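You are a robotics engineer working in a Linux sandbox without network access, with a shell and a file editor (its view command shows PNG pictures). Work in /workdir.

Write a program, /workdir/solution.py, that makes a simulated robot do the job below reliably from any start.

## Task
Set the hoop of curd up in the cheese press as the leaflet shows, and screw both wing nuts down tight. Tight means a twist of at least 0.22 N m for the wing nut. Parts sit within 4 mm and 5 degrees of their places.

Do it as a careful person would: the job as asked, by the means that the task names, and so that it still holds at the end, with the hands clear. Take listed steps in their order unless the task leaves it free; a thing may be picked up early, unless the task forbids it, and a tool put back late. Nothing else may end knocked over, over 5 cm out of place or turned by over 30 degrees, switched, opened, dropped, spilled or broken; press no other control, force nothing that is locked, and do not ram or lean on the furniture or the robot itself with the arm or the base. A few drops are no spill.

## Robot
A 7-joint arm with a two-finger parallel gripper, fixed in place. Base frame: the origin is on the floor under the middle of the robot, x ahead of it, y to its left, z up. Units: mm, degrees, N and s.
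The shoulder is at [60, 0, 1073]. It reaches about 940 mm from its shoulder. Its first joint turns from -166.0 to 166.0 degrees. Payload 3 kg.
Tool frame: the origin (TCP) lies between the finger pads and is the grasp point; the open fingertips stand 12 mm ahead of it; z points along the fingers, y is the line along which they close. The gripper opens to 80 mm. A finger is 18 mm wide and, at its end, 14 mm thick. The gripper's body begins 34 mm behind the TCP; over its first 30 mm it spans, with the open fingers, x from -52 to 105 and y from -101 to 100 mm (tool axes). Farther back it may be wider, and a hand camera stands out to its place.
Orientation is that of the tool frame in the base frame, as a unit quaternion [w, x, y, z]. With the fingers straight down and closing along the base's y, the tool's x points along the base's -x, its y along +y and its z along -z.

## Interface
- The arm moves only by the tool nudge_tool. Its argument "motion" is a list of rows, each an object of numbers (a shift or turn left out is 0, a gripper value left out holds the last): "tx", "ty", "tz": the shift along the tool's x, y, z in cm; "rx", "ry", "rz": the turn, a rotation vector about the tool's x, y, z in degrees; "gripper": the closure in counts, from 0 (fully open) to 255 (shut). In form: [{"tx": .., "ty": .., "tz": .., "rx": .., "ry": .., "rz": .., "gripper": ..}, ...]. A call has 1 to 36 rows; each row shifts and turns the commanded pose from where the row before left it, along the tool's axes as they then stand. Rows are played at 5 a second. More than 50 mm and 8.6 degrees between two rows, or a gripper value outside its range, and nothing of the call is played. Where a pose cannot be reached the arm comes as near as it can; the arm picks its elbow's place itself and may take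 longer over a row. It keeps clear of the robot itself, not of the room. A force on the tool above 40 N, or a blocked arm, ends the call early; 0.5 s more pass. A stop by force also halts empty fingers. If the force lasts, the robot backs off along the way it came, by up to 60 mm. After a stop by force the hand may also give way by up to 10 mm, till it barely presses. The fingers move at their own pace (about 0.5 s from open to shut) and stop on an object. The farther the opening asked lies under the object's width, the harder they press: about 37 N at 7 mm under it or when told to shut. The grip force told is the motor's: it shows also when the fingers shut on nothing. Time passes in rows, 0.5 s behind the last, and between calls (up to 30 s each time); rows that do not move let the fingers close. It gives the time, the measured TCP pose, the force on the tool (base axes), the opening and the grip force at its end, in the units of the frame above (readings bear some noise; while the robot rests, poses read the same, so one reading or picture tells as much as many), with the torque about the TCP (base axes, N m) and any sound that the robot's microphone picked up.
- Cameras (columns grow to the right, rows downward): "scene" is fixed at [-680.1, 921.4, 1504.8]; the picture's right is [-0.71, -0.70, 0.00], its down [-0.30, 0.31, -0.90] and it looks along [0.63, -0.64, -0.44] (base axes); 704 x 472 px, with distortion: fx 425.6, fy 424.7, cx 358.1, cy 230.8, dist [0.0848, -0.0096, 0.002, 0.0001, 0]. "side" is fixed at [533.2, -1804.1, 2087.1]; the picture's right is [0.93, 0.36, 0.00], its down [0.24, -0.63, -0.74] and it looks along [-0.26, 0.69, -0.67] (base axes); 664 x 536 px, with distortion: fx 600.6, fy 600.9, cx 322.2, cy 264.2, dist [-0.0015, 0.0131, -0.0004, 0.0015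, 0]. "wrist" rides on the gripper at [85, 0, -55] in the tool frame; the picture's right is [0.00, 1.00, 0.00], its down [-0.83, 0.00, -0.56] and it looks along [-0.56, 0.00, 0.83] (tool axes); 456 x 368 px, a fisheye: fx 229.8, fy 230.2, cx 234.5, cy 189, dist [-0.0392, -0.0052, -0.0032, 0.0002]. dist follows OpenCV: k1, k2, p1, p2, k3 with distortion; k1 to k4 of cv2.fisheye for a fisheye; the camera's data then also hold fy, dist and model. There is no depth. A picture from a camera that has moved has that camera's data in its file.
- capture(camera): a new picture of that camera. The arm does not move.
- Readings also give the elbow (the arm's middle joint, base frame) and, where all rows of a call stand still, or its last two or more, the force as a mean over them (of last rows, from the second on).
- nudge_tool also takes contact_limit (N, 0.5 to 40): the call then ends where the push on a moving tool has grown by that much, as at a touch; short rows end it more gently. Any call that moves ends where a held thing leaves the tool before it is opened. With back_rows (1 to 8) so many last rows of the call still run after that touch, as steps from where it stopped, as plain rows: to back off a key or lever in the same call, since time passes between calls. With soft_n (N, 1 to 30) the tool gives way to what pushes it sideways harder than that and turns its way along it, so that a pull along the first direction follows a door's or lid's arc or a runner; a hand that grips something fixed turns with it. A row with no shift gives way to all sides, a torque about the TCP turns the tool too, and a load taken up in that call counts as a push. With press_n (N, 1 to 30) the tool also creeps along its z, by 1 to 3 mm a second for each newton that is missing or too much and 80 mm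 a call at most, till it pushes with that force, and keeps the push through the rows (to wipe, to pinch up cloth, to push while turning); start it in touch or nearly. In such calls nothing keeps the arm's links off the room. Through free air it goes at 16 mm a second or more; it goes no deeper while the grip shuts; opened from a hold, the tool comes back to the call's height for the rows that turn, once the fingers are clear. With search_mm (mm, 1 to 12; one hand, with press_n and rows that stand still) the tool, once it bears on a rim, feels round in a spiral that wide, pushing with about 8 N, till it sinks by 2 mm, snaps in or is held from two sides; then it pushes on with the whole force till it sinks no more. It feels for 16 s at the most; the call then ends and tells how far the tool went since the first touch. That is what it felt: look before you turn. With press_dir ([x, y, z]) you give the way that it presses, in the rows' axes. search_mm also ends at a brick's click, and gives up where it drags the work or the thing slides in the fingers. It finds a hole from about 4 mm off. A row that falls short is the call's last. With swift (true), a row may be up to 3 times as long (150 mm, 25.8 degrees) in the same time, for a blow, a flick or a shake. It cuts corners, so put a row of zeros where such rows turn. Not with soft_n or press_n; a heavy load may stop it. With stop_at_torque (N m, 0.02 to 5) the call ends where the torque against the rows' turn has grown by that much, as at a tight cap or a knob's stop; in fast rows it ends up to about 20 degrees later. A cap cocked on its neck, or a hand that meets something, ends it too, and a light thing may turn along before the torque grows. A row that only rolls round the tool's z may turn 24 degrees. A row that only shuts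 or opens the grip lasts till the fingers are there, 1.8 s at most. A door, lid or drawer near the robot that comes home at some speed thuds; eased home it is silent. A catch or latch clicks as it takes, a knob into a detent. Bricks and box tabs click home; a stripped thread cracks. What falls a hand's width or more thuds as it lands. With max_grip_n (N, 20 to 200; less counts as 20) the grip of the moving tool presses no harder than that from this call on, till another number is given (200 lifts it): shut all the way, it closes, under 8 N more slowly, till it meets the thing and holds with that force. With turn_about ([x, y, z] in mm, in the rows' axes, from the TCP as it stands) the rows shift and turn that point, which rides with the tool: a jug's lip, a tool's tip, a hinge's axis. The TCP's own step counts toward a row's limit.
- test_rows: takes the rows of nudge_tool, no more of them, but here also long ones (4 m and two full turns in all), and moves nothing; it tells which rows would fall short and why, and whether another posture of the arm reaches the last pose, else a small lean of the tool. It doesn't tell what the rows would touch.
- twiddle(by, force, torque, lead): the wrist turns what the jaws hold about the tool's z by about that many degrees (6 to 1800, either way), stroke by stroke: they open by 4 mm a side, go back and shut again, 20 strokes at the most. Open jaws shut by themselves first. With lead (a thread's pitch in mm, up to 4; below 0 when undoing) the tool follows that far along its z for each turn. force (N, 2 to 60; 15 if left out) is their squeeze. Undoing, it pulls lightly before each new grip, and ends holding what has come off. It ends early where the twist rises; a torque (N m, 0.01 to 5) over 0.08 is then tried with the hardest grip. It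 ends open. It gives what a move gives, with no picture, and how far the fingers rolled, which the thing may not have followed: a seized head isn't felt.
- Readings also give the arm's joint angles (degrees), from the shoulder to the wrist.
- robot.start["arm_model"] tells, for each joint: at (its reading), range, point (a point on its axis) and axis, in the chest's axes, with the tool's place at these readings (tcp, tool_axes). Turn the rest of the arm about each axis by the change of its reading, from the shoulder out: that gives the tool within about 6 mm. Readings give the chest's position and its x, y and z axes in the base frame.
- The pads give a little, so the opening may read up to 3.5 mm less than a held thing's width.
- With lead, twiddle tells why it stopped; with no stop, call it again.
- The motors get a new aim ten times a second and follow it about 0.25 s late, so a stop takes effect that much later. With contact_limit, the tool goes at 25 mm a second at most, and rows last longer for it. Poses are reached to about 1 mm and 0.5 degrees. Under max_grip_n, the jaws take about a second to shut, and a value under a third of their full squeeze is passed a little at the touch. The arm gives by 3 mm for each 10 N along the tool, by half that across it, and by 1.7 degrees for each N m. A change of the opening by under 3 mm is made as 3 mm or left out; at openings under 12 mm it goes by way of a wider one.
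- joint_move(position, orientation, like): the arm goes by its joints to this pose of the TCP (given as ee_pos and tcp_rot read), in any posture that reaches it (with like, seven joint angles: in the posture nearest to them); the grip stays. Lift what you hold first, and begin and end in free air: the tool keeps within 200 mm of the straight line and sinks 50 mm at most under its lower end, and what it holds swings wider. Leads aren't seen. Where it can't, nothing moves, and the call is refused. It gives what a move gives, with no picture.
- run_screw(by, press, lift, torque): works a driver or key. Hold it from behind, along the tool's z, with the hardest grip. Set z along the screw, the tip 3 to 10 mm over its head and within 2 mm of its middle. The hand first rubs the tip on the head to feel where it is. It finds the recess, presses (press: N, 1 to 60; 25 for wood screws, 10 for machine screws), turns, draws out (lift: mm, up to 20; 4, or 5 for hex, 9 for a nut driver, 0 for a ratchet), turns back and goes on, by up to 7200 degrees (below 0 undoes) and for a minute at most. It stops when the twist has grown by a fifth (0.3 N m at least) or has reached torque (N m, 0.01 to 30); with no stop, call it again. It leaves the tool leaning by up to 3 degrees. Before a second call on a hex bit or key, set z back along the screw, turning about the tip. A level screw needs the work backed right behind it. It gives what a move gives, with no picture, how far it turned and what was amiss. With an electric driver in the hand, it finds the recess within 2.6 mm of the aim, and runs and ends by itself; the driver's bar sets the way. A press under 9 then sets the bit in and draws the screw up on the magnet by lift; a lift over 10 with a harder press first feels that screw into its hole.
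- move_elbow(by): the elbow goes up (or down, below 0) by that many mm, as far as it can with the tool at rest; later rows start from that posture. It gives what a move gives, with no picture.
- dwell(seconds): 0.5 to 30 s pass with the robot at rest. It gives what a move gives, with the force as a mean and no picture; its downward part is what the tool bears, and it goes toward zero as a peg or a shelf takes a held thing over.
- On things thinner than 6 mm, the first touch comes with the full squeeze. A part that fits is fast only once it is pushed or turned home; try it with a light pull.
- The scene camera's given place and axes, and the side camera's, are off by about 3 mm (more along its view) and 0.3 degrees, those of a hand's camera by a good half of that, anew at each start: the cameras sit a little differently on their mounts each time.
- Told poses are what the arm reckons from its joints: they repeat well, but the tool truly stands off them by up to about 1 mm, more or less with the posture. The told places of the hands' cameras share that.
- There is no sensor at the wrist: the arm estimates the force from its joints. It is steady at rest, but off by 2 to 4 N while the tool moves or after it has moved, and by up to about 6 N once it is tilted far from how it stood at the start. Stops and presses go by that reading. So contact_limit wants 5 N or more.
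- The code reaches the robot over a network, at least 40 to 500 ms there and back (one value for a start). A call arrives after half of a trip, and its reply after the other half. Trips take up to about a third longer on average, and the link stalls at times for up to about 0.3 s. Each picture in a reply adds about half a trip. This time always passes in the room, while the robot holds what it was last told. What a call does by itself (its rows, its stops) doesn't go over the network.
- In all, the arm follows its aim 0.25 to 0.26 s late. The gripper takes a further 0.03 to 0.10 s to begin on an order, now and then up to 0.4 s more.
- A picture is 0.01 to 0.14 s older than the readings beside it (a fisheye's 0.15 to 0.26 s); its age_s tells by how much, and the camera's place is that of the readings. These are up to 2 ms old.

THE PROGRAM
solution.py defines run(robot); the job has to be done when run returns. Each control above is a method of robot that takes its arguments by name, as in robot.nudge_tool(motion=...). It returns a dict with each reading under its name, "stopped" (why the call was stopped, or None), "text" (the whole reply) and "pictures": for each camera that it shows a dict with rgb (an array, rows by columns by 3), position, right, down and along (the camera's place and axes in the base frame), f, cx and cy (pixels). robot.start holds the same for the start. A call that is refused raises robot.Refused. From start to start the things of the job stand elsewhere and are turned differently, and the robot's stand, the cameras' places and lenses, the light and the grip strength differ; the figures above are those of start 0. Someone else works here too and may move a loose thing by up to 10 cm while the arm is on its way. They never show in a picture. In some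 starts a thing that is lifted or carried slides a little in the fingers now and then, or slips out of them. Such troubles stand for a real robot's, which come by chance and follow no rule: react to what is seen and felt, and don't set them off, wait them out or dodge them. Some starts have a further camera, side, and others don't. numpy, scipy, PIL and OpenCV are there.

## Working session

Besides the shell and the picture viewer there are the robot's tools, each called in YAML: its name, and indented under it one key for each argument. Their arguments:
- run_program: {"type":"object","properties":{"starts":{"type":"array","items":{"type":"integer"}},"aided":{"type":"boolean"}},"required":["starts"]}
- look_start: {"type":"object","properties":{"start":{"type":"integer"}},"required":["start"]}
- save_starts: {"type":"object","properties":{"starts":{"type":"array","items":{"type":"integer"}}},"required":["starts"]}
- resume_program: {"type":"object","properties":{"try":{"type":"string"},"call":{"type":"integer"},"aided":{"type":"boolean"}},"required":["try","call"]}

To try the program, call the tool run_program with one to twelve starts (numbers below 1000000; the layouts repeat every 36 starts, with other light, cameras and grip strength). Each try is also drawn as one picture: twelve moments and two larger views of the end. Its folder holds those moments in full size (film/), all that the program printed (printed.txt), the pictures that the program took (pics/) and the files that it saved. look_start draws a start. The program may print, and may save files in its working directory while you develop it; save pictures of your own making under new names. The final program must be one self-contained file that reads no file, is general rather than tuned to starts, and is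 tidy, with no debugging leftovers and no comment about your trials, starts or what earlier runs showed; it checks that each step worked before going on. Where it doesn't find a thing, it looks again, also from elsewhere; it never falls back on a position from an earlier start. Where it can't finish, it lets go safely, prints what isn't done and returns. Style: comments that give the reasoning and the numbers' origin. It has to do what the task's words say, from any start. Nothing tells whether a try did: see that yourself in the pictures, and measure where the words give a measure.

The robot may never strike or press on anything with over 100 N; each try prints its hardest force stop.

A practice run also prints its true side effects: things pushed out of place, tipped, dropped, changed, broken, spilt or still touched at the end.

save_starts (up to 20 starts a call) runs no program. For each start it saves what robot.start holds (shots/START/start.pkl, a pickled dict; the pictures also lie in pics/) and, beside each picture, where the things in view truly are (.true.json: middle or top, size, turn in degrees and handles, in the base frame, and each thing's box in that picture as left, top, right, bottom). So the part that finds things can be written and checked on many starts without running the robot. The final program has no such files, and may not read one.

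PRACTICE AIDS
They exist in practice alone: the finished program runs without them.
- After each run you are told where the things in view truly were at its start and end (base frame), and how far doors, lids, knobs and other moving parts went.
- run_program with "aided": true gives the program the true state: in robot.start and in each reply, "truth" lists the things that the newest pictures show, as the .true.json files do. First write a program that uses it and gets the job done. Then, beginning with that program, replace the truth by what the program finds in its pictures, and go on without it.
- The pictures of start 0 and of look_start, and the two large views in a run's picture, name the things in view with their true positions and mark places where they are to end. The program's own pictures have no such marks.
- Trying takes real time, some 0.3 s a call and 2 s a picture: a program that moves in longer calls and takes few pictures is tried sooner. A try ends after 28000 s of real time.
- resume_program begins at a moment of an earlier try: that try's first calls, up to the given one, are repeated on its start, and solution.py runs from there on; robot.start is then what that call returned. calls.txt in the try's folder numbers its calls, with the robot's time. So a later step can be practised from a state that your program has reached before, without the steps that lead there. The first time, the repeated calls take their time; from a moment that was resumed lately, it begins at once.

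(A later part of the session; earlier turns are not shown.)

```bash
cd /workdir; cat dev/log.py dev/fake.py dev/vis.py dev/mkres.py dev/lg.sh dev/ed.py; ls runs | tail -30
```

```text
# ---- DEV LOGGING (not part of the solution)
import pickle, time, traceback, sys
_NAMES={'press base':'BASE','drip pan':'PAN','drain cup':'CUP','cheese hoop':'HOOP','follower disc':'FOLLOWER','pusher block':'BLOCK','cross bar':'BAR','press spring':'SPRING','brass collar':'COLLAR','wing nut':'NUT'}
_L={'f':None,'n':0,'t':0,'truth':None,'looks':0,'job':None}
np.set_printoptions(precision=1,suppress=True,linewidth=200)
def _log(*a):
    if _L['f'] is None: _L['f']=open('log.txt','w')
    print(f"[{_L['n']:4d} {_L['t']:6.1f}]",*a,file=_L['f'],flush=True)
def _dump(t): return None if t is None else (t.kind.name,t.pose.p.copy(),t.pose.R.copy())
def _state(sc): return dict(board=_dump(sc.board),base=_dump(sc.base),stack=[_dump(t) for t in sc.stack],loose=[_dump(t) for t in sc.loose],mount=(sc.mount.p.copy(),sc.mount.R.copy()))
def _err(t):
    if t is None: return 'None'
    c=[x for x in _L['truth'] or [] if globals().get(_NAMES.get(x['name'],'')) is t.kind]
    s=f"{t.kind.name} tilt{t.tilt:.1f}"
    if not c: return s+f' at{t.middle}'
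    ref=t.middle if t.kind is not BASE else t.pose@(0,0,110)
    x=min(c,key=lambda x:norm(np.array(x['centre'])-ref)); d=ref-np.array(x['centre'])
    s+=f"/{x['tilt']} err{d}"
    if t.kind in(BASE,BAR,NUT) and t.tilt<45: s+=f" dyaw{(heading(t.pose.R[:,0])-x['yaw']+90)%180-90:.1f}"
    return s
class _Spy:
    def __init__(s,r): s.r=r; s.start=r.start; s.Refused=r.Refused
    def __getattr__(s,k):
        f=getattr(s.r,k)
        def g(**a):
            _L['n']+=1; rep=f(**a); _L['t']=rep.get('time_s',_L['t'])
            if k=='capture':
                _L['truth']=rep.get('truth'); _L['pic']=rep['pictures']
            elif rep.get('stopped') or 'search_mm' in a or k in('joint_move','move_elbow','twiddle'):
                _log('  ',k,{x:y for x,y in a.items() if x not in('motion','position','orientation','like','press_dir')},'STOP',str(rep.get('stopped'))[:150],'F',rep['wrist_force'],'T',rep['ft_torque'],'gap',rep['finger_gap'],'q',np.round(rep['joint angles']))
            return rep
        return g
def _wrap(cls,name,show,before=None):
    f=getattr(cls,name)
    def g(self,*a,**k):
        t0=time.process_time()
        if before: before(self,a)
        try: r=f(self,*a,**k)
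        except Trouble as e: _log(name,'TROUBLE',e); raise
        dt=time.process_time()-t0
        try: s=show(self,a,r)
        except Exception: s='logerr '+traceback.format_exc()
        if s is not None: _log(name,s,f'cpu{dt:.1f}' if dt>1.5 else '')
        return r
    setattr(cls,name,g)
def _look(sc,a,v):
    job=_L['job']; pic={k:x for k,x in v.lens.items() if k!='rgb'}
    pickle.dump(dict(lens=pic,png=cv2.imencode('.png',np.ascontiguousarray(v.lens['rgb']))[1],ee=v.tool.p,R=v.tool.R,gap=v.gap,truth=_L['truth'],state=_state(sc),held=_dump(job.held),q=sc.arm.q,caller=sys._getframe(2).f_code.co_name),open(f"L{_L['n']:04d}.pkl",'wb'))
_wrap(Scene,'look',_look)
_wrap(Scene,'begin',lambda s,a,r:f"mount {np.r_[s.mount.p,rotvec(s.mount.R)*10]} base {_err(s.base)}\n     "+'\n     '.join(_err(t) for t in s.loose))
_wrap(Scene,'survey',lambda s,a,r:'\n     '+'\n     '.join(_err(t) for t in s.loose))
_wrap(Scene,'relocate',lambda s,a,r:_err(r)+('' if r is None else f' moved {norm(r.middle-a[0].middle):.1f}'))
_wrap(Scene,'sight_press',lambda s,a,r:f'{r} {_err(s.base)}')
_wrap(Scene,'sight_held',lambda s,a,r:f'score {r[1]:.2f} {_err(r[0])} slid {a[1].pose.gap_to(a[0].tool.inv()@r[0].pose)}')
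_wrap(Scene,'sight_seated',lambda s,a,r:f'score {r:.2f} {_err(a[1])} in press {s.base.pose.inv()@a[1].pose.p}')
_wrap(Job,'decide',lambda s,a,r:f"{r[0].kind.name} tilt{r[0].tilt:.0f} at{(s.scene.board.pose.inv()@r[0].middle)} lean{angle(r[1][3].axis,-Z):.0f} pitch{angle(r[1][0].tool.axis,-Z):.0f} cost{r[1][0].cost:.1f} gap{r[1][1]:.0f} press={r[2].in_press} steps{len(r[3])}")
_wrap(Job,'pick',lambda s,a,r:f'gap {s.arm.gap} F{s.arm.force}')
_wrap(Job,'lower',lambda s,a,r:f'{r} off {a[0].gap_to(s.arm.tool)} F{s.arm.force} gap {s.arm.gap} q{np.round(s.arm.q)}')
_wrap(Scene,'sight_rod',lambda s,a,r:f'{s.base.pose.R.T@r[1]} yaw {(twist(a[1].R@s.base.pose.R.T)+90)%180-90:.2f} tilt {angle(a[1].axis,Z):.1f} z {a[1].p[2]-s.base.pose.p[2]:.1f}')
_wrap(Job,'thread_bar',lambda s,a,r:f'{r}')
_wrap(Job,'centre_bar',lambda s,a,r:f'{a[0]:.0f} {a[1]} F{s.arm.force}')
_wrap(Job,'wind',lambda s,a,r:f'{a} -> {r} T{s.arm.torque.tolist()} F{s.arm.force} gap {s.arm.gap} q7 {s.arm.q[6]}')
_wrap(Job,'start_thread',lambda s,a,r:f'T{s.arm.torque.tolist()} F{s.arm.force} q7 {s.arm.q[6]} held {s.held.pose.p}')
_wrap(Job,'grip_nut',lambda s,a,r:f'F{s.arm.force} gap {s.arm.gap} q{np.round(s.arm.q)}')
_wrap(Job,'sits_right',lambda s,a,r:None if r else 'False')
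_wrap(Job,'tighten',lambda s,a,r:f'{r}')
_wrap(Job,'put_in',lambda s,a,r:f'==== done {a[0][0].name}',lambda s,a:pickle.dump(dict(_state(s.scene),white=s.scene.finder.white,aim=(s.arm.aim.p,s.arm.aim.R)),open(f"S{_L['n']:04d}.pkl",'wb')))
_wrap(Arm,'rest',lambda s,a,r:f'T{s.torque.tolist()}' if sys._getframe(2).f_code.co_name=='tighten' else None)
_init=Job.__init__
def _i(s,r): _L['job']=s; _init(s,r)
Job.__init__=_i
_run=run
def run(robot):
    try: _run(_Spy(robot))
    except Exception: _log(traceback.format_exc()); print(traceback.format_exc()[-120:])
    _log('END cpu',time.process_time())
# kinematic stand-in with the truth as vision: tests the planning on a layout.  fake.py N [N...]
from vis import *
class Fake:
    class Refused(Exception): pass
    def __init__(s,n):
        s.start=world.start(n); a=S.Arm(s); s.chain=a.chain; s.T=a.tool; s.q=a.q; s.gap=80; s.t=0; s.tq=0
    def rep(s,stop=None):
        x,y,z,w=S.Rotation.from_matrix(s.T.R).as_quat()
        return {'ee_pos':s.T.p,'tcp_rot':[w,x,y,z],'joint angles':s.q,'finger_gap':s.gap,'wrist_force':[0,0,0],'ft_torque':[0,0,s.tq],'stopped':stop,'text':'','time_s':round(s.t,1),'grasp_force':0}
    def nudge_tool(s,motion,**k):
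        assert 0<len(motion)<=36
        for r in motion:
            p=np.array([r.get(c,0)*10 for c in('tx','ty','tz')]);v=np.array([r.get(c,0) for c in('rx','ry','rz')]); assert S.norm(p)<=50 and (S.norm(v)<=8.6 or S.norm(v[:2])<1e-6),(p,v)
            s.T=s.T@S.Pose(p,S.from_rotvec(v)); q=s.chain.follow(s.q,s.T); assert q is not None,('unreachable',s.q); s.q=q; s.t+=.2
            if 'gripper' in r: s.gap=80*(1-r['gripper']/255) if r['gripper']<255 else s.width(); s.t+=.4
            s.tq=0
            if k.get('stop_at_torque') and abs(v[2])<3: s.tq=.5; return s.rep('torque')
        s.t+=.7
        return s.rep()
    def joint_move(s,position,orientation,like):
        s.q=np.array(like); s.T=s.chain.forward(s.q)[0]; s.t+=4; s.log.append('JM'); return s.rep()
    def dwell(s,seconds): s.t+=seconds; return s.rep()
def test(n):
    r=Fake(n); job=S.Job(r); sc=job.scene; b,P=world.layout(S,n); r.log=[]
    for t in P:
        if t.kind is S.NUT and t.tilt>50:
            m=t.middle; R=t.pose.R@S.turn(S.Z,-15); t.pose=S.Pose(m-R@t.kind.middle,R)
    def begin():
        sc.board=b; sc.base=[t for t in P if t.kind is S.BASE][0]; sc.finder=S.Finder.__new__(S.Finder); sc.finder.board=b
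        assert len(sc.overview())==3; sc.loose=[t for t in P if t is not sc.base]
        for t in sc.loose:
            if t.tilt<1 or t.tilt>50: t.pose=sc.finder.lay(t.kind,t.pose.R if t.tilt>50 or t.kind in(S.NUT,S.BAR) else np.eye(3),t.middle).pose
    sc.begin=begin; sc.look=lambda:types.SimpleNamespace(tool=job.arm.tool,hand=[]); sc.relocate=lambda t,v:t; sc.sight_press=lambda *a:True
    sc.sight_held=lambda v,h:(S.Thing(h.kind,v.tool@h.pose),1); sc.sight_seated=lambda v,t:1; sc.sight_rod=lambda v,b:(b.p,np.zeros(3))
    def fail(): raise SystemError
    sc.survey=fail; last=[0]; d0=job.decide
    def decide(*a):
        t0=time.time(); c=d0(*a); g=c[1][0]; last[0]=g.width; lean=S.angle(c[1][3].axis,-S.Z); dt=time.time()-t0
        tag=f"{c[0].kind.name.split()[-1][:4]}{'' if c[0].tilt<45 else '_L'}{'' if c[2].in_press else '>MAT'}:{lean:.0f}/{S.angle(g.tool.axis,-S.Z):.0f}"+(f'[{dt:.0f}s]' if dt>2.5 else '')
        if (lean>13 or dt>2.5 or not c[2].in_press) and tag not in r.log[-1:]: r.log.append(tag)
        return c
    job.decide=decide; r.width=lambda:last[0] if not any(t.kind is S.NUT and S.norm(t.pose.p-r.T.p)<30 for t in sc.stack) else 19
    t0=time.time(); res='ok'
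    try: job.work(); job.stand_clear()
    except SystemError: res='FAILED'
    except AssertionError as e: import traceback; res=f"ASSERT {e} {len(sc.stack)} {[f.name for f in traceback.extract_tb(e.__traceback__)]}"
    print(n,res,f'sim{r.t:.0f} cpu{time.time()-t0:.0f}',' '.join(r.log),flush=True)
for n in sys.argv[1:]: test(int(n))
import sys,time,glob,pickle,os; sys.path[:0]=['/workdir','/workdir/dev']
import numpy as np, cv2, types
np.set_printoptions(precision=2,suppress=True,linewidth=200)
S=types.ModuleType('S'); exec(compile(''.join(open(f).read() for f in sorted(glob.glob('/workdir/src/*.py'))),'src','exec'),S.__dict__)
import world
def load(f,mount=None):
    d=pickle.load(open(f,'rb')); v=S.View(d['pictures']['wrist'],S.Pose(d['ee'],d['R']),d['gap'],mount or S.Pose()); v.name=f.split('/')[-1][:-4]; v.truth=d.get('truth'); return v
def truths(v): return [world.convert(S,t) for t in v.truth if t['name'] in world.NAMES]
def draw(v,things,others=(),size=300,whole=False,dots=True,pad=8):
    pts=np.vstack([v.project((v.bare() if t.kind is S.FINGER else v).outline(t,[o for o in list(things)+list(others) if o is not t],2.0)[0]) for t in things])
    if whole or not len(pts): c=np.array([228,184]);h=228
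    else: c=((pts.min(0)+pts.max(0))/2).astype(int); h=int(max(np.ptp(pts,axis=0))/2+pad)
    z=size/(2*h); M=np.array([[z,0,-(c[0]-h)*z],[0,z,-(c[1]-h)*z]])
    im=cv2.warpAffine(np.ascontiguousarray(v.lens['rgb'][...,::-1]),M,(size,size),flags=cv2.INTER_CUBIC)
    for u in (pts@M[:,:2].T+M[:,2]) if dots else []: cv2.circle(im,(int(u[0]*8),int(u[1]*8)),6,(0,255,0),-1,cv2.LINE_AA,3)
    return im
def label(im,s): cv2.putText(im,s,(3,12),0,.42,(0,0,0),3); cv2.putText(im,s,(3,12),0,.42,(0,255,255),1); return im
def sheet(ims,name='a',w=6):
    ims=list(ims)
    while len(ims)%w: ims.append(ims[0]*0)
    cv2.imwrite(f'/workdir/view/{name}.png',np.vstack([np.hstack(ims[i:i+w]) for i in range(0,len(ims),w)]))
def mvec(m): return np.r_[m.p,S.rotvec(m.R)]
def mounter(p=None,spread=(1.5,1.5,2,.25,.25,.25)): return S.Mover([S.Thing(S.FINGER,p or S.Pose())],spread,centre=np.zeros(3))
KINDS={k.name:k for k in (S.BASE,S.PAN,S.CUP,S.HOOP,S.FOLLOWER,S.BLOCK,S.BAR,S.SPRING,S.COLLAR,S.NUT,S.BOARD)}
def undump(d): return d and S.Thing(KINDS[d[0]],S.Pose(d[1],d[2]))
def look(run,n):
    """(view, scene, held) of a logged look"""
    d=pickle.load(open(f'/workdir/runs/{run}/L{n:04d}.pkl' if isinstance(n,int) else n,'rb')); st=d['state']
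    lens=dict(d['lens'],rgb=cv2.imdecode(d['png'],1)); v=S.View(lens,S.Pose(d['ee'],d['R']),d['gap'],S.Pose(*st['mount'])); v.truth=d['truth']; v.caller=d['caller']; v.q=d['q']; v.name=f'{run[-2:]}:{n if isinstance(n,int) else int(n[-8:-4])}'
    sc=S.Scene.__new__(S.Scene); sc.board,sc.base=undump(st['board']),undump(st['base']); sc.stack=[undump(t) for t in st['stack']]; sc.loose=[undump(t) for t in st['loose']]; sc.mount=v.mount
    sc.finder=S.Finder.__new__(S.Finder); sc.finder.board=sc.board; sc.finder.white=white(run,sc.board)
    return v,sc,undump(d['held'])
_W={}
def white(run,board):
    if run not in _W:
        ds=[pickle.load(open(f,'rb')) for f in sorted(glob.glob(f'/workdir/runs/{run}/L*.pkl'))[:4]]
        b=undump(ds[-1]['state']['board'])
        _W[run]=S.Finder(b,[S.View(dict(d['lens'],rgb=cv2.imdecode(d['png'],1)),S.Pose(d['ee'],d['R']),d['gap']) for d in ds[:3]]).white
    return _W[run]
def looks(run,caller=None):
    for f in sorted(glob.glob(f'/workdir/runs/{run}/L*.pkl')):
        if caller is None or pickle.load(open(f,'rb'))['caller']==caller: yield look(run,f)
# mkres.py RUN CALL : writes dev/_state.py, which makes Scene.begin restore the state logged at that call (build with: dev/log.py dev/_state.py)
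from vis import *
run,n=sys.argv[1],int(sys.argv[2]); st=pickle.load(open(f'/workdir/runs/{run}/S{n:04d}.pkl','rb'))
def L(x): return x.tolist() if isinstance(x,np.ndarray) else [L(y) for y in x] if isinstance(x,(list,tuple)) else x
st={k:L(v) for k,v in st.items()}
st.setdefault('white',None); st['white']=st['white'] or white(run,undump(st['board'])).tolist()
open('/workdir/dev/_state.py','w').write(f'''
STATE={st!r}
def _restore(sc):
    K={{k.name:k for k in PARTS+[BASE,BOARD]}}; T=lambda d:Thing(K[d[0]],Pose(d[1],d[2]))
    sc.board,sc.base,sc.stack,sc.loose=T(STATE['board']),T(STATE['base']),[T(d) for d in STATE['stack']],[T(d) for d in STATE['loose']]
    sc.mount=Pose(*STATE['mount']); sc.finder=Finder.__new__(Finder); sc.finder.board=sc.board; sc.finder.white=np.array(STATE['white']); sc.arm.aim=Pose(*STATE['aim'])
Scene.begin=_restore
_ci=Chain.__init__
Chain.__init__=lambda s,st:_ci(s,dict(st,arm_model=MODEL))
''')
#!/bin/bash
# lg.sh run from-pattern [n] : compact log
cut -c1-330 /workdir/runs/$1/log.txt | sed -e "s/stopped in row \([0-9]*\): the force.*/row \1/" -e 's/; the commanded pose is now the measured one//' -e 's/press base //' -e 's/nudge_tool //' -e 's/   */ /g' | cut -c1-170 | sed -n "/$2/,\$p" | head -${3:-60}
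def sub(f,a,b):
    f='/workdir/'+f; s=open(f).read(); assert s.count(a)==1,(f,a,s.count(a)); open(f,'w').write(s.replace(a,b))
def between(f,a,b,new):
    """replace from the start of marker a up to (not including) marker b"""
    f='/workdir/'+f; s=open(f).read(); assert s.count(a)==1,(a,s.count(a)); i=s.index(a); j=s.index(b,i+1); open(f,'w').write(s[:i]+new+s[j:])
014_start40
014_start41
015_start36
015_start37
015_start40
015_start41
016_start36
016_start37
016_start39
016_start40
016_start41
016_start48
017_start36
017_start37
017_start39
017_start40
017_start41
018_start38
018_start47
018_start56
018_start57
018_start63
018_start64
018_start69
018_start72
019_start72
020_start72
021_start72
022_start72
023_start72
```

```bash
cd /workdir; cat src/40_room.py
```

```text
# ---------------------------------------------------------------- keeping clear

CAMERA = Pose((85, 0, -55), turn(Y, -34.2))


# (frame, low, high, margin) of the boxes that cover the hand, in the tool's axes. It is the same to both sides.
HAND = [(Pose(), (-23, -102, -70), (23, 102, -34), 3.0),        # body, slim toward the fingers
        (Pose(), (-33, -104, -150), (33, 104, -70), 4.0),
        (Pose(), (-52, -18, -88), (-20, 18, -45), 3.0),         # the box on its back
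        (Pose(), (20, -8, -110), (90, 8, -68), 3.0),            # camera stalk
        (CAMERA, (-15, -16, -30), (15, 16, 1), 4.0)]
FINGER_STEPS = [(0, 14.5, -5, 12), (4, 21, -15, -5), (9, 26.5, -35, -15)]    # y from the pad's face, and z
AMPLE = 16.0    # more room than this isn't told apart


class Body:
    """The hand at one opening, with what it holds."""

    def __init__(self, gap, held=None):
        self.frames, self.centres, self.halves, self.margins, self.corners = self.boxes(round(gap))
        self.load = None if held is None else held.pose @ held.kind.skin[::3]
        self.low, self.high = self.corners.min((0, 1)) - AMPLE, self.corners.max((0, 1)) + AMPLE

    @staticmethod
    @functools.cache
    def boxes(gap):
        boxes = HAND + [(Pose(), (-9.5, gap / 2 + inner, top), (9.5, gap / 2 + outer, bottom), 0.5)
                        for inner, outer, top, bottom in FINGER_STEPS]
        frames = np.float32([frame.R.T for frame, *_ in boxes])
        centres = np.float32([frame.R.T @ frame.p + np.add(low, high) / 2 for frame, low, high, _ in boxes])
        halves = np.float32([np.subtract(high, low) / 2 for _, low, high, _ in boxes])
        corners = np.array([frame @ list(itertools.product(*zip(low, high))) for frame, low, high, _ in boxes])
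        return frames, centres[..., None], halves[..., None], np.array([b[3] for b in boxes]), \
            np.hstack([corners, corners * [1, -1, 1]])


def rise(chain, pose, z):
    """Corners that lead up to height z, drawing in toward the shoulder if the arm is stretched."""
    up = top = pose + Z * max(0, z - pose.p[2])
    while chain.stretch(top) > max(704, chain.stretch(pose)):
        top = top + 5 * unit(level(chain.shoulder - top.p))
    return [top] if top is up else [pose.toward(up, 0.5), top]


class Room:
    """What the arm has to keep clear of, as a cloud of points over a table and a board."""

    def __init__(self, chain, board, things):
        self.chain, self.to_board, self.top = chain, board.pose.inv(), board.pose.p[2]
        rim = BOARD.skin[(BOARD.skin[:, 2] == 0) & (BOARD.normals[:, 2] == 0)]
        cloud = np.vstack([board.pose @ np.vstack([rim, PEG_SET.skin, LEAFLET.skin])] + [t.pose @ t.kind.skin for t in things])
        self.tree, self.cloud = cKDTree(cloud), np.ascontiguousarray(cloud.T, np.float32)

    def floor(self, points):
        """Height of the board or the table under the points."""
        q = self.to_board @ points
        return self.top - BOARD_THICK * ((np.abs(q[..., 0]) > 330) | (np.abs(q[..., 1]) > 150))

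    def hand_room(self, tool, body):
        """Least distance from the hand and its load to anything, less each piece's margin."""
        corners = tool @ body.corners
        room = min(AMPLE, ((corners[..., 2] - self.floor(corners)).min(1) - body.margins).min())
        x, y, z = np.float32(tool.R.T) @ self.cloud - np.float32(tool.R.T @ tool.p)[:, None]
        near = np.flatnonzero((z < body.high[2]) & (np.abs(y) < body.high[1]) & (x > body.low[0]) & (x < body.high[0]))
        if len(near) and room > 0:
            out = np.abs(body.frames @ np.array([x[near], np.abs(y[near]), z[near]]) - body.centres) - body.halves
            distance = np.sqrt((np.maximum(out, 0) ** 2).sum(1)) + np.minimum(out.max(1), 0)
            room = min(room, (distance.min(1) - body.margins).min())
        if body.load is not None and room > -3:
            load = tool @ body.load
            room = min(room, (load[:, 2] - self.floor(load)).min(),
                       self.tree.query(load, distance_upper_bound=AMPLE + 3)[0].min() - 3)
        return room

    def arm_room(self, q):
        """As hand_room, for the links. Their place is foreseen to about 8 mm."""
        centres, radii = self.chain.balls(q)
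        return (np.minimum(self.tree.query(centres, distance_upper_bound=120)[0], centres[:, 2] - self.top) - radii).min() - 8

    def trace(self, q, poses, spare=0):
        """The joints at the end of the poses, or None if one is out of reach or a link would touch."""
        for pose in poses:
            last, q = q, self.chain.follow(q, pose)
            if q is None or not self.chain.allowed(q, spare) or np.abs(q - last).max() > 45 or self.arm_room(q) < 0:
                return None
        return q

    def routes(self, a, b):
        """Lists of corner poses from a to b, the shortest first: over the top, or round the press's front."""
        def in_front(pose):
            return pose + self.to_board.R[1] * min(0, -130 - (self.to_board @ pose.p)[1])

        ways = [[b]]
        for z in self.top + np.array([90, 130, 180, 240, 270, 310, 360, 420]):
            up, down = rise(self.chain, a, z), rise(self.chain, b, z)[::-1] + [b]
            out, back = in_front(up[-1]), in_front(down[0])
            via = self.to_board.inv() @ (0, -200, z - self.top)
            ways += [up + middle + down for middle in ([], [out], [back], [out, back], [Pose(via, a.R), Pose(via, b.R)])]
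        lengths = [sum(norm(v.p - u.p) + 10 for u, v in zip([a] + way, way)) for way in ways]
        return [ways[i] for i in np.argsort(lengths)]

    def route(self, q, a, b, body, spare=10.0):
        """Poses that lead from a to b with room to spare, and the joints there; or None."""
        at_a, at_b = (min(spare, self.hand_room(end, body) - 0.5) for end in (a, b))
        if at_b < 0:
            return None

        def free(pose):
            need = min(spare, at_a + 0.1 * max(0, norm(pose.p - a.p) - 60), at_b + 0.1 * max(0, norm(pose.p - b.p) - 60))
            if norm((pose.p - a.p)[:2]) > 1:    # what is in touch at the start may only rise
                need = max(need, 0)
            return self.chain.reaches(pose) and self.hand_room(pose, body) >= need

        failed = 0
        for corners in self.routes(a, b):
            legs = [(u, v) for u, v in zip([a] + corners, corners) if norm(u.gap_to(v)) > 0.01]
            for way in (0, 1):
                ways = [way * (norm(u.gap_to(v)[3:]) > 20) for u, v in legs]
                if way and not any(ways):
                    continue
                poses = [p for (u, v), w in zip(legs, ways) for p in between(u, v, w, ease=True)]
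                roll = q[6] + sum(rotvec(u.R.T @ v.R)[2] for u, v in zip([a] + poses, poses)) \
                    + heading(b.p - self.chain.shoulder) - heading(a.p - self.chain.shoulder)
                if not self.chain.range[6, 0] - 40 < roll < self.chain.range[6, 1] + 40:
                    continue
                fine = [p for u, v in zip([a] + poses, poses) for p in (u.toward(v, 0.33), u.toward(v, 0.67), v)]
                if all(map(free, fine[::7])) and all(map(free, fine)):
                    end = self.trace(q, poses)
                    if end is not None:
                        return poses, end
                    failed += 1
                    if failed > 14:
                        return None
        return None

    def strain(self, q):
        """A cost for the elbow's lean and for joints near their ends."""
        ends = np.minimum(q - self.chain.range[:, 0], self.chain.range[:, 1] - q)
        return 4 * abs(self.chain.forward(q)[2][3, 2]) + 0.01 * abs(q[2]) + 0.2 * max(0, 20 - ends.min())

    def postures(self, tool):
        """(cost, joint angles) for the postures in which the links keep clear at this pose, the best first."""
        rooms = [(self.arm_room(q), q) for q in self.chain.postures(tool)]
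        return sorted(((self.strain(q) + 0.3 * max(0, 15 - room), q) for room, q in rooms if room > 0), key=lambda c: c[0])

    def hub(self, pose, body):
        """An upright pose in free air before the press, with fingers and load 60 mm over the rods, turned like pose."""
        x = np.clip((self.to_board @ pose.p)[0], -120, 120)
        hang = 12 if body.load is None else max(12, body.load[:, 2].max())
        return Pose(self.to_board.inv() @ (x, -150, ROD_TOP + 60 + hang), swing(pose.axis, -Z) @ pose.R)

    def plan(self, q, start, legs, body, repose=True):
        """How to get to legs[0] such that the straight moves through the other legs work too.

        Returns a list of steps (lists of poses, or joint angles to swing to) and the joints at the last
        leg; or None. The arm's own choice of elbow is tried first, then a change of posture at the hub."""
        def onward(q, legs):
            return self.trace(q, [p for u, v in zip(legs, legs[1:]) for p in between(u, v, mm=20)], 4)

        direct = self.route(q, start, legs[0], body)
        end = direct and onward(direct[1], legs)
        plan = None if end is None else ([direct[0]], end)
        if not repose or plan and self.strain(end) < (3 if body.load is None else 6):
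            return plan
        out = self.route(q, start, self.hub(start, body), body)
        for _, q_deep in self.postures(legs[:2][-1])[:3] if out else ():
            q_first, end = onward(q_deep, legs[:2][::-1]), onward(q_deep, legs[1:])
            if q_first is not None and end is not None and not (plan and self.strain(plan[1]) < self.strain(end) + 1.5):
                back = self.route(q_first, legs[0], self.hub(legs[0], body), body)
                inward = back and back[0][-2::-1] + [legs[0]]
                q_first = back and self.trace(back[1], inward, 4)
                if q_first is not None and onward(q_first, legs) is not None:
                    return [out[0], back[1], inward], end
        return plan

    def clear(self, legs, body):
        """The hand's least room on the straight moves through the legs; below 0 if it touches or is out of reach."""
        room = AMPLE
        for pose in [legs[0]] + [p for u, v in zip(legs, legs[1:]) for p in between(u, v, mm=12)]:
            room = min(room, self.hand_room(pose, body)) if self.chain.reaches(pose) else -1.0
            if room < 0:
                break
        return room
```

```bash
cd /workdir; grep -nE "wind|rest T|grip_nut|tighten|sight_seated.*wing|start_thread" runs/018_start63/log.txt | cut -d: -f2- | sed -e 's/   */ /g' | cut -c1-150 | head -90
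```

```text
[ 256 366.7] start_thread T[0.09, 0.01, 0.31] F[ 2.9 -1.6 -0.5] q7 79.0 held [-0.1 0.2 13.6] 
[ 261 371.5] sight_seated score 0.62 wing nut tilt1.3/0 err[ 0. -1.6 -3.4] dyaw-0.4 in press [ 81.5 -0.6 213.4] 
[ 265 379.2] sight_seated score 0.60 wing nut tilt1.8/0 err[-0.1 0.4 0.5] dyaw0.1 in press [ 80.8 -0. 217.3] 
[ 269 384.5] grip_nut F[ 0. -1. 1.6] gap 19.0 q[ 22. 11. 12. 118. -3. 51. -98.] 
[ 290 448.8] wind (1800, 22.5) -> None T[0.05, 0.17, 0.0] F[ 0.2 -0.4 0.8] gap 19.0 q7 -97.5 
[ 294 452.6] sight_seated score 0.59 wing nut tilt0.0/0 err[-0.5 0.5 -1.6] dyaw-0.3 in press [ 81.9 0. 208.9] 
[ 327 505.1] start_thread T[0.06, -0.02, 0.17] F[ 0.5 -1.3 3. ] q7 -64.0 held [ 0.1 -0.2 14.8] 
[ 332 509.5] sight_seated score 0.64 wing nut tilt0.9/0 err[-0.1 0.9 -1.3] dyaw0.4 in press [-81.9 0.1 215.4] 
[ 338 518.2] sight_seated score 0.63 wing nut tilt1.1/0 err[-0.1 -0.5 0. ] dyaw0.1 in press [-81.6 0.4 216.8] 
[ 346 526.9] grip_nut F[-0.4 -0.2 1.6] gap 19.0 q[ 24. 19. -5. 106. 2. 55. -87.] 
[ 367 589.7] wind (1800, 22.5) -> None T[0.15, -0.02, 0.11] F[-0.3 -1. 0.7] gap 19.0 q7 -87.2 
[ 371 593.5] sight_seated score 0.68 wing nut tilt0.6/0 err[-0.6 2.7 -3. ] dyaw-0.2 in press [-81.1 -0.2 207.7] 
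[ 375 596.5] sight_seated score 0.57 wing nut tilt0.7/0 err[-1. 3.7 -4.7] dyaw0.2 in press [-80.4 -0.7 206.1] 
[ 381 603.4] grip_nut F[0.8 0. 1.4] gap 22.1 q[ 22. 20. -3. 107. 2. 53. -86.] 
[ 386 635.6] wind (360, 2.0) -> 236.74921557968585 T[0.11, -0.18, 0.16] F[-0.3 -1.6 1.5] gap 22.1 q7 -31.1 
[ 387 636.7] rest T[0.11, -0.17, 0.15] 
[ 389 638.5] rest T[0.1, -0.21, 0.09] 
[ 391 640.3] rest T[0.14, -0.3, 0.09] 
[ 393 642.2] rest T[0.13, -0.27, 0.12] 
[ 395 644.0] rest T[0.1, -0.21, 0.07] 
[ 397 645.8] rest T[0.14, -0.1, 0.14] 
[ 399 647.7] rest T[0.14, -0.13, 0.14] 
[ 401 649.5] rest T[0.13, -0.15, 0.06] 
[ 407 684.9] wind (360, 2.0) -> 204.84791004080176 T[0.05, 0.15, 0.03] F[ 0.4 -1.5 1.5] gap 22.1 q7 -1.5 
[ 408 686.0] rest T[0.07, 0.15, 0.05] 
[ 410 688.6] rest T[0.07, 0.12, 0.16] 
[ 412 690.4] rest T[0.08, 0.13, 0.19] 
[ 414 692.2] rest T[0.09, 0.12, 0.26] 
[ 416 694.0] rest T[0.1, 0.16, 0.21] 
[ 418 695.9] rest T[0.11, 0.19, 0.21] 
[ 420 697.7] rest T[0.12, 0.21, 0.21] 
[ 422 699.6] rest T[0.1, 0.23, 0.19] 
[ 424 710.1] wind (360, 2.0) -> 67.01236906662042 T[0.03, -0.09, 0.36] F[-0.6 -4.2 2.6] gap 22.3 q7 67.3 
[ 425 711.2] rest T[0.07, -0.13, 0.26] 
[ 427 713.0] rest T[0.11, -0.13, 0.23] 
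[ 429 714.9] rest T[0.15, -0.19, 0.24] 
[ 431 716.7] rest T[0.01, -0.1, 0.21] 
[ 433 718.5] rest T[0.03, -0.17, 0.32] 
[ 435 720.3] rest T[-0.01, -0.14, 0.38] 
[ 437 722.1] rest T[-0.12, -0.12, 0.44] 
[ 439 724.9] tighten 523.609494687108 
[ 443 732.5] sight_seated score 0.69 wing nut tilt0.2/0 err[-0.2 1.2 -1.3] dyaw-0.4 in press [ 81.9 0. 209.3] 
[ 451 740.9] grip_nut F[-1. -1.1 -0.5] gap 19.0 q[ 32. 11. 2. 119. -0. 50. -94.] 
[ 452 750.0] wind (360, 2.0) -> 42.353547717515845 T[0.12, -0.22, 0.16] F[-1.5 -1.8 1.8] gap 19.0 q7 -51.9 
[ 453 751.0] rest T[0.12, -0.22, 0.17] 
[ 455 752.9] rest T[0.08, -0.22, 0.28] 
[ 457 754.7] rest T[0.11, -0.21, 0.27] 
[ 459 756.5] rest T[0.11, -0.24, 0.16] 
[ 461 758.3] rest T[0.16, -0.29, 0.19] 
[ 463 760.1] rest T[0.12, -0.26, 0.14] 
[ 465 762.0] rest T[0.2, -0.25, 0.1] 
[ 467 763.8] rest T[0.15, -0.14, 0.18] 
[ 472 786.5] wind (360, 2.0) -> 142.33032621615286 T[0.07, -0.2, 0.09] F[-0.8 -1.9 0.8] gap 18.7 q7 -83.5 
[ 473 787.6] rest T[0.02, -0.14, 0.1] 
[ 475 789.4] rest T[0.07, -0.17, 0.18] 
[ 477 791.2] rest T[0.04, -0.04, 0.3] 
[ 479 793.1] rest T[0.11, -0.09, 0.34] 
[ 481 794.9] rest T[0.09, -0.17, 0.4] 
[ 483 796.7] rest T[0.1, -0.14, 0.39] 
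[ 485 798.5] rest T[0.13, -0.15, 0.41] 
[ 487 800.4] rest T[0.12, -0.03, 0.44] 
[ 489 803.1] tighten 194.6838739336687 
[ 493 807.0] sight_seated score 0.55 wing nut tilt1.5/0 err[ 0.2 -1.2 1. ] dyaw-1.0 in press [-84.1 0.6 210.8] 
[ 496 812.8] grip_nut F[ 1.7 -2.6 2.2] gap 19.0 q[ 12. 20. 7. 106. -3. 54. -144.] 
[ 497 815.1] wind (360, 2.0) -> 10.725798863617705 T[0.01, 0.16, 0.08] F[0.3 0.1 3.1] gap 19.0 q7 -133.4 
[ 498 816.1] rest T[0.05, 0.06, 0.12] 
[ 500 818.0] rest T[0.08, 0.1, 0.2] 
[ 502 819.8] rest T[0.07, 0.09, 0.32] 
[ 504 821.6] rest T[0.07, 0.09, 0.31] 
[ 506 823.5] rest T[-0.05, -0.01, 0.21] 
[ 508 825.4] rest T[0.02, 0.0, 0.36] 
[ 510 827.2] rest T[0.05, 0.02, 0.32] 
[ 512 829.0] rest T[-0.02, 0.04, 0.39] 
[ 514 837.5] wind (360, 2.0) -> 71.82044775508834 T[-0.08, -0.12, 0.28] F[3.3 1.6 1.4] gap 18.7 q7 -59.8 
[ 515 838.6] rest T[-0.06, -0.11, 0.22] 
[ 517 840.4] rest T[-0.09, -0.36, 0.15] 
[ 519 842.2] rest T[-0.06, -0.16, 0.29] 
[ 521 844.1] rest T[0.0, -0.05, 0.19] 
[ 523 845.9] rest T[-0.02, -0.16, 0.24] 
[ 525 847.7] rest T[-0.04, -0.07, 0.24] 
[ 527 849.6] rest T[-0.04, -0.08, 0.24] 
[ 529 851.4] rest T[-0.07, 0.02, 0.31] 
[ 531 856.5] wind (360, 2.0) -> 26.393059469708376 T[-0.04, 0.0, 0.35] F[ 0.2 -1.3 0.9] gap 19.0 q7 -29.6 
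[ 532 857.5] rest T[-0.04, -0.05, 0.37] 
[ 534 859.4] rest T[-0.01, 0.06, 0.68] 
[ 536 862.1] tighten 123.93930608841443 
[ 540 866.7] sight_seated score 0.57 wing nut tilt1.3/0 err[-0.7 1.3 -2. ] dyaw-0.1 in press [ 82.8 -0.8 207.6] 
[ 548 875.7] grip_nut F[0.5 1.1 2.3] gap 19.0 q[ 26. 12. 8. 118. -2. 50. -99.] 
[ 549 876.8] wind (360, 2.0) -> 2.001113087209106 T[0.07, 0.1, 0.05] F[ 0.2 -0.3 2. ] gap 19.0 q7 -96.7 
[ 550 877.8] rest T[0.08, 0.09, 0.07] 
```

```bash
cd /workdir; ls runs/018_start63 | grep -v '^[LS][0-9]' ; cat runs/018_start63/printed.txt | head; for r in 38 64 72; do echo == $r; grep -E "wind|rest T|grip_nut|tighten" runs/018_start$r/log.txt | sed -e 's/   */ /g' | awk '/rest T/{gsub(/.*, /,""); gsub(/\].*/,""); printf " %s",$0; next} {printf "\n%s", substr($0,1,110)}'; echo; done
```

```text
calls.txt
film
film.png
log.txt
pics
printed.txt
solution.py
== 38

[ 314 446.7] grip_nut F[-4. -1.5 1.8] gap 19.2 q[ 48. 26. -9. 96. 5. 58. -112.] 
[ 333 508.3] wind (1800, 22.5) -> None T[-0.29, -0.11, 0.04] F[ 3.4 -0.9 1. ] gap 19.0 q7 60.7 
[ 391 589.5] grip_nut F[-2.5 -0.3 1.2] gap 19.0 q[ 41. 33. -17. 87. 10. 62. -73.] 
[ 412 659.5] wind (1800, 22.5) -> None T[-0.04, -0.01, 0.04] F[ 0.1 0.7 -0.6] gap 22.2 q7 -72.9 
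[ 425 674.0] grip_nut F[-3.6 -1.4 1.7] gap 19.2 q[ 36. 32. -11. 87. 7. 61. -113.] 
[ 430 711.9] wind (360, 2.0) -> 260.8814767321792 T[-0.08, 0.03, 0.2] F[0.1 0.7 0.7] gap 19.0 q7 -36.9  0.2 0.25 0.18 0.19 0.19 0.15 0.12 0.1
[ 455 779.8] wind (360, 2.0) -> None T[0.01, 0.08, 0.17] F[ 2. -2.7 0.4] gap 18.6 q7 -31.9 
[ 456 789.6] wind (360, 2.0) -> 65.46542247784849 T[0.04, -0.02, 0.08] F[-1. -1.8 -0.5] gap 19.0 q7 29.8  0.09 0.19 0.41 0.54
[ 465 799.0] tighten 696.3468992100277 
[ 480 816.7] grip_nut F[-1.1 -1.1 0.3] gap 19.0 q[ 44. 26. -4. 96. 2. 58. -110.] 
[ 485 851.4] wind (360, 2.0) -> 198.16144261615932 T[-0.09, -0.09, 0.0] F[-0.9 0. 0.3] gap 18.6 q7 -92.0  0.02 0.16 0.21 0.24 0.24 0.26 0.27 0.28
[ 502 869.9] wind (360, 2.0) -> 26.848518188677403 T[0.15, -0.1, 0.39] F[-0.9 -0.4 -1.5] gap 19.2 q7 -61.8  0.41 0.6
[ 507 875.5] tighten 235.00996080483674 
[ 516 887.4] grip_nut F[ 0.4 -2.7 -1.1] gap 19.2 q[ 25. 32. 2. 88. -2. 61. -177.] 
[ 517 891.1] wind (360, 2.0) -> 19.777507841160144 T[-0.09, -0.03, 0.08] F[-0.6 0.8 -0.4] gap 18.8 q7 -157.8  0.09 0.27 0.31 0.28 0.24 0.24 0.31 0.25
[ 534 908.9] wind (360, 2.0) -> 15.735194455398446 T[0.23, 0.01, 0.34] F[ 0.5 -1.7 1.3] gap 19.2 q7 -139.0  0.34 0.55
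[ 539 914.6] tighten 45.51270229655859 
== 64

[ 305 435.3] grip_nut F[-4.4 -4.9 2.3] gap 19.2 q[ 68. 26. -20. 98. 10. 58. -64.] 
[ 326 500.7] wind (1800, 22.5) -> None T[0.05, 0.07, 0.1] F[-0.5 -0.1 0.4] gap 22.4 q7 -63.0 
[ 344 520.0] grip_nut F[-3.9 -4.6 2.8] gap 19.2 q[ 60. 25. -12. 98. 6. 57. -104.] 
[ 349 535.2] wind (np.float64(422.1212778995614), 22.5) -> None T[-0.04, 0.16, 0.09] F[ 0.5 -0.2 1.6] gap 19.2
[ 389 592.7] grip_nut F[-3.9 -1.3 -0.3] gap 19.2 q[ 54. 22. -20. 103. 9. 57. -114.] 
[ 408 656.3] wind (1800, 22.5) -> None T[0.12, 0.22, 0.12] F[-0.5 -4.9 5.9] gap 18.9 q7 55.4 
[ 421 675.6] grip_nut F[-3. -2.3 1.3] gap 19.2 q[ 52. 23. -18. 103. 9. 56. -129.] 
[ 424 701.9] wind (360, 2.0) -> 207.66793551327504 T[0.05, -0.23, 0.28] F[-0.2 -5.5 1.4] gap 18.9 q7 65.3  0.25 0.21 0.2 0.17 0.16 0.15 0.08 0.07
[ 442 726.1] wind (360, 2.0) -> 22.260868208320005 T[0.02, -0.05, 0.13] F[-1.4 0.1 0.5] gap 19.2 q7 -77.6  0.14 0.42
[ 447 732.1] tighten 239.92880372159505 
[ 455 742.5] grip_nut F[-4.9 -0.2 1.5] gap 22.7 q[ 70. 27. -22. 98. 12. 57. -53.] 
[ 456 747.6] wind (360, 2.0) -> 20.865612465199973 T[0.25, 0.09, 0.07] F[-2. -0.3 1.7] gap 22.4 q7 -34.2  0.07 0.17 0.21 0.24 0.22 0.24 0.25 0.26
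[ 473 767.1] wind (360, 2.0) -> 28.379504691379395 T[-0.08, -0.19, 0.08] F[-3. 0.9 -0.8] gap 22.4 q7 -2.6  0.07 0.21 0.27 0.46
[ 482 776.9] tighten 59.24511715657937 
== 72

[ 307 410.4] grip_nut F[-1.4 -2.9 -1. ] gap 19.2 q[ 28. 24. 34. 105. -16. 56. -74.] 
[ 328 477.9] wind (1800, 22.5) -> None T[0.16, -0.01, 0.05] F[-3.2 0.5 0. ] gap 22.4 q7 -73.0 
[ 368 536.8] grip_nut F[-2.4 -5.5 -1.5] gap 19.2 q[ 17. 20. 29. 109. -12. 54. -91.] 
[ 389 604.4] wind (1800, 22.5) -> None T[0.1, -0.02, 0.16] F[-0.4 -1.8 -0.3] gap 22.1 q7 -89.9 
[ 401 618.3] grip_nut F[ 0.7 -3.1 -0.7] gap 19.0 q[ 10. 22. 38. 109. -16. 55. -131.] 
[ 408 669.0] wind (360, 2.0) -> None T[0.27, 0.09, 0.09] F[-2.2 -1.8 0. ] gap 19.0 q7 40.9 
[ 412 696.5] wind (360, 2.0) -> 164.4942125347123 T[0.05, -0.14, 0.05] F[-2. -0.4 -1.3] gap 19.0 q7 25.8  0.05 0.39 0.5
[ 419 704.1] tighten 529.4942125347122 
[ 426 715.8] grip_nut F[ 1. -4.6 -1.8] gap 22.6 q[ 25. 26. 38. 104. -19. 57. -108.] 
[ 427 725.3] wind (360, 2.0) -> 47.21395954855053 T[0.31, -0.16, 0.07] F[-2.2 -5.4 -1.6] gap 18.7 q7 -63.9  0.09 0.2 0.23 0.19 0.19 0.18 0.19 0.18
[ 448 773.9] wind (360, 2.0) -> 212.81897613788942 T[0.04, 0.22, 0.06] F[ 0.1 0.3 -0.5] gap 19.0 q7 -28.5  0.04 0.43
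[ 453 779.6] tighten 270.03293568643994 
[ 461 791.9] grip_nut F[-2.1 -1.6 -1.1] gap 19.0 q[ 6. 24. 42. 108. -19. 55. -184.] 
[ 462 795.4] wind (360, 2.0) -> 18.777038270499883 T[0.0, 0.04, 0.03] F[ 0.5 -0.6 -0.3] gap 18.7 q7 -166.9  0.08 0.22 0.35 0.4 0.33 0.37 0.38 0.34
[ 479 813.2] wind (360, 2.0) -> 17.804333354289042 T[0.02, 0.24, 0.2] F[-0.5 -1.8 -0.2] gap 19.0 q7 -146.4  0.18 0.45
[ 484 819.0] tighten 46.58137162478893 
```

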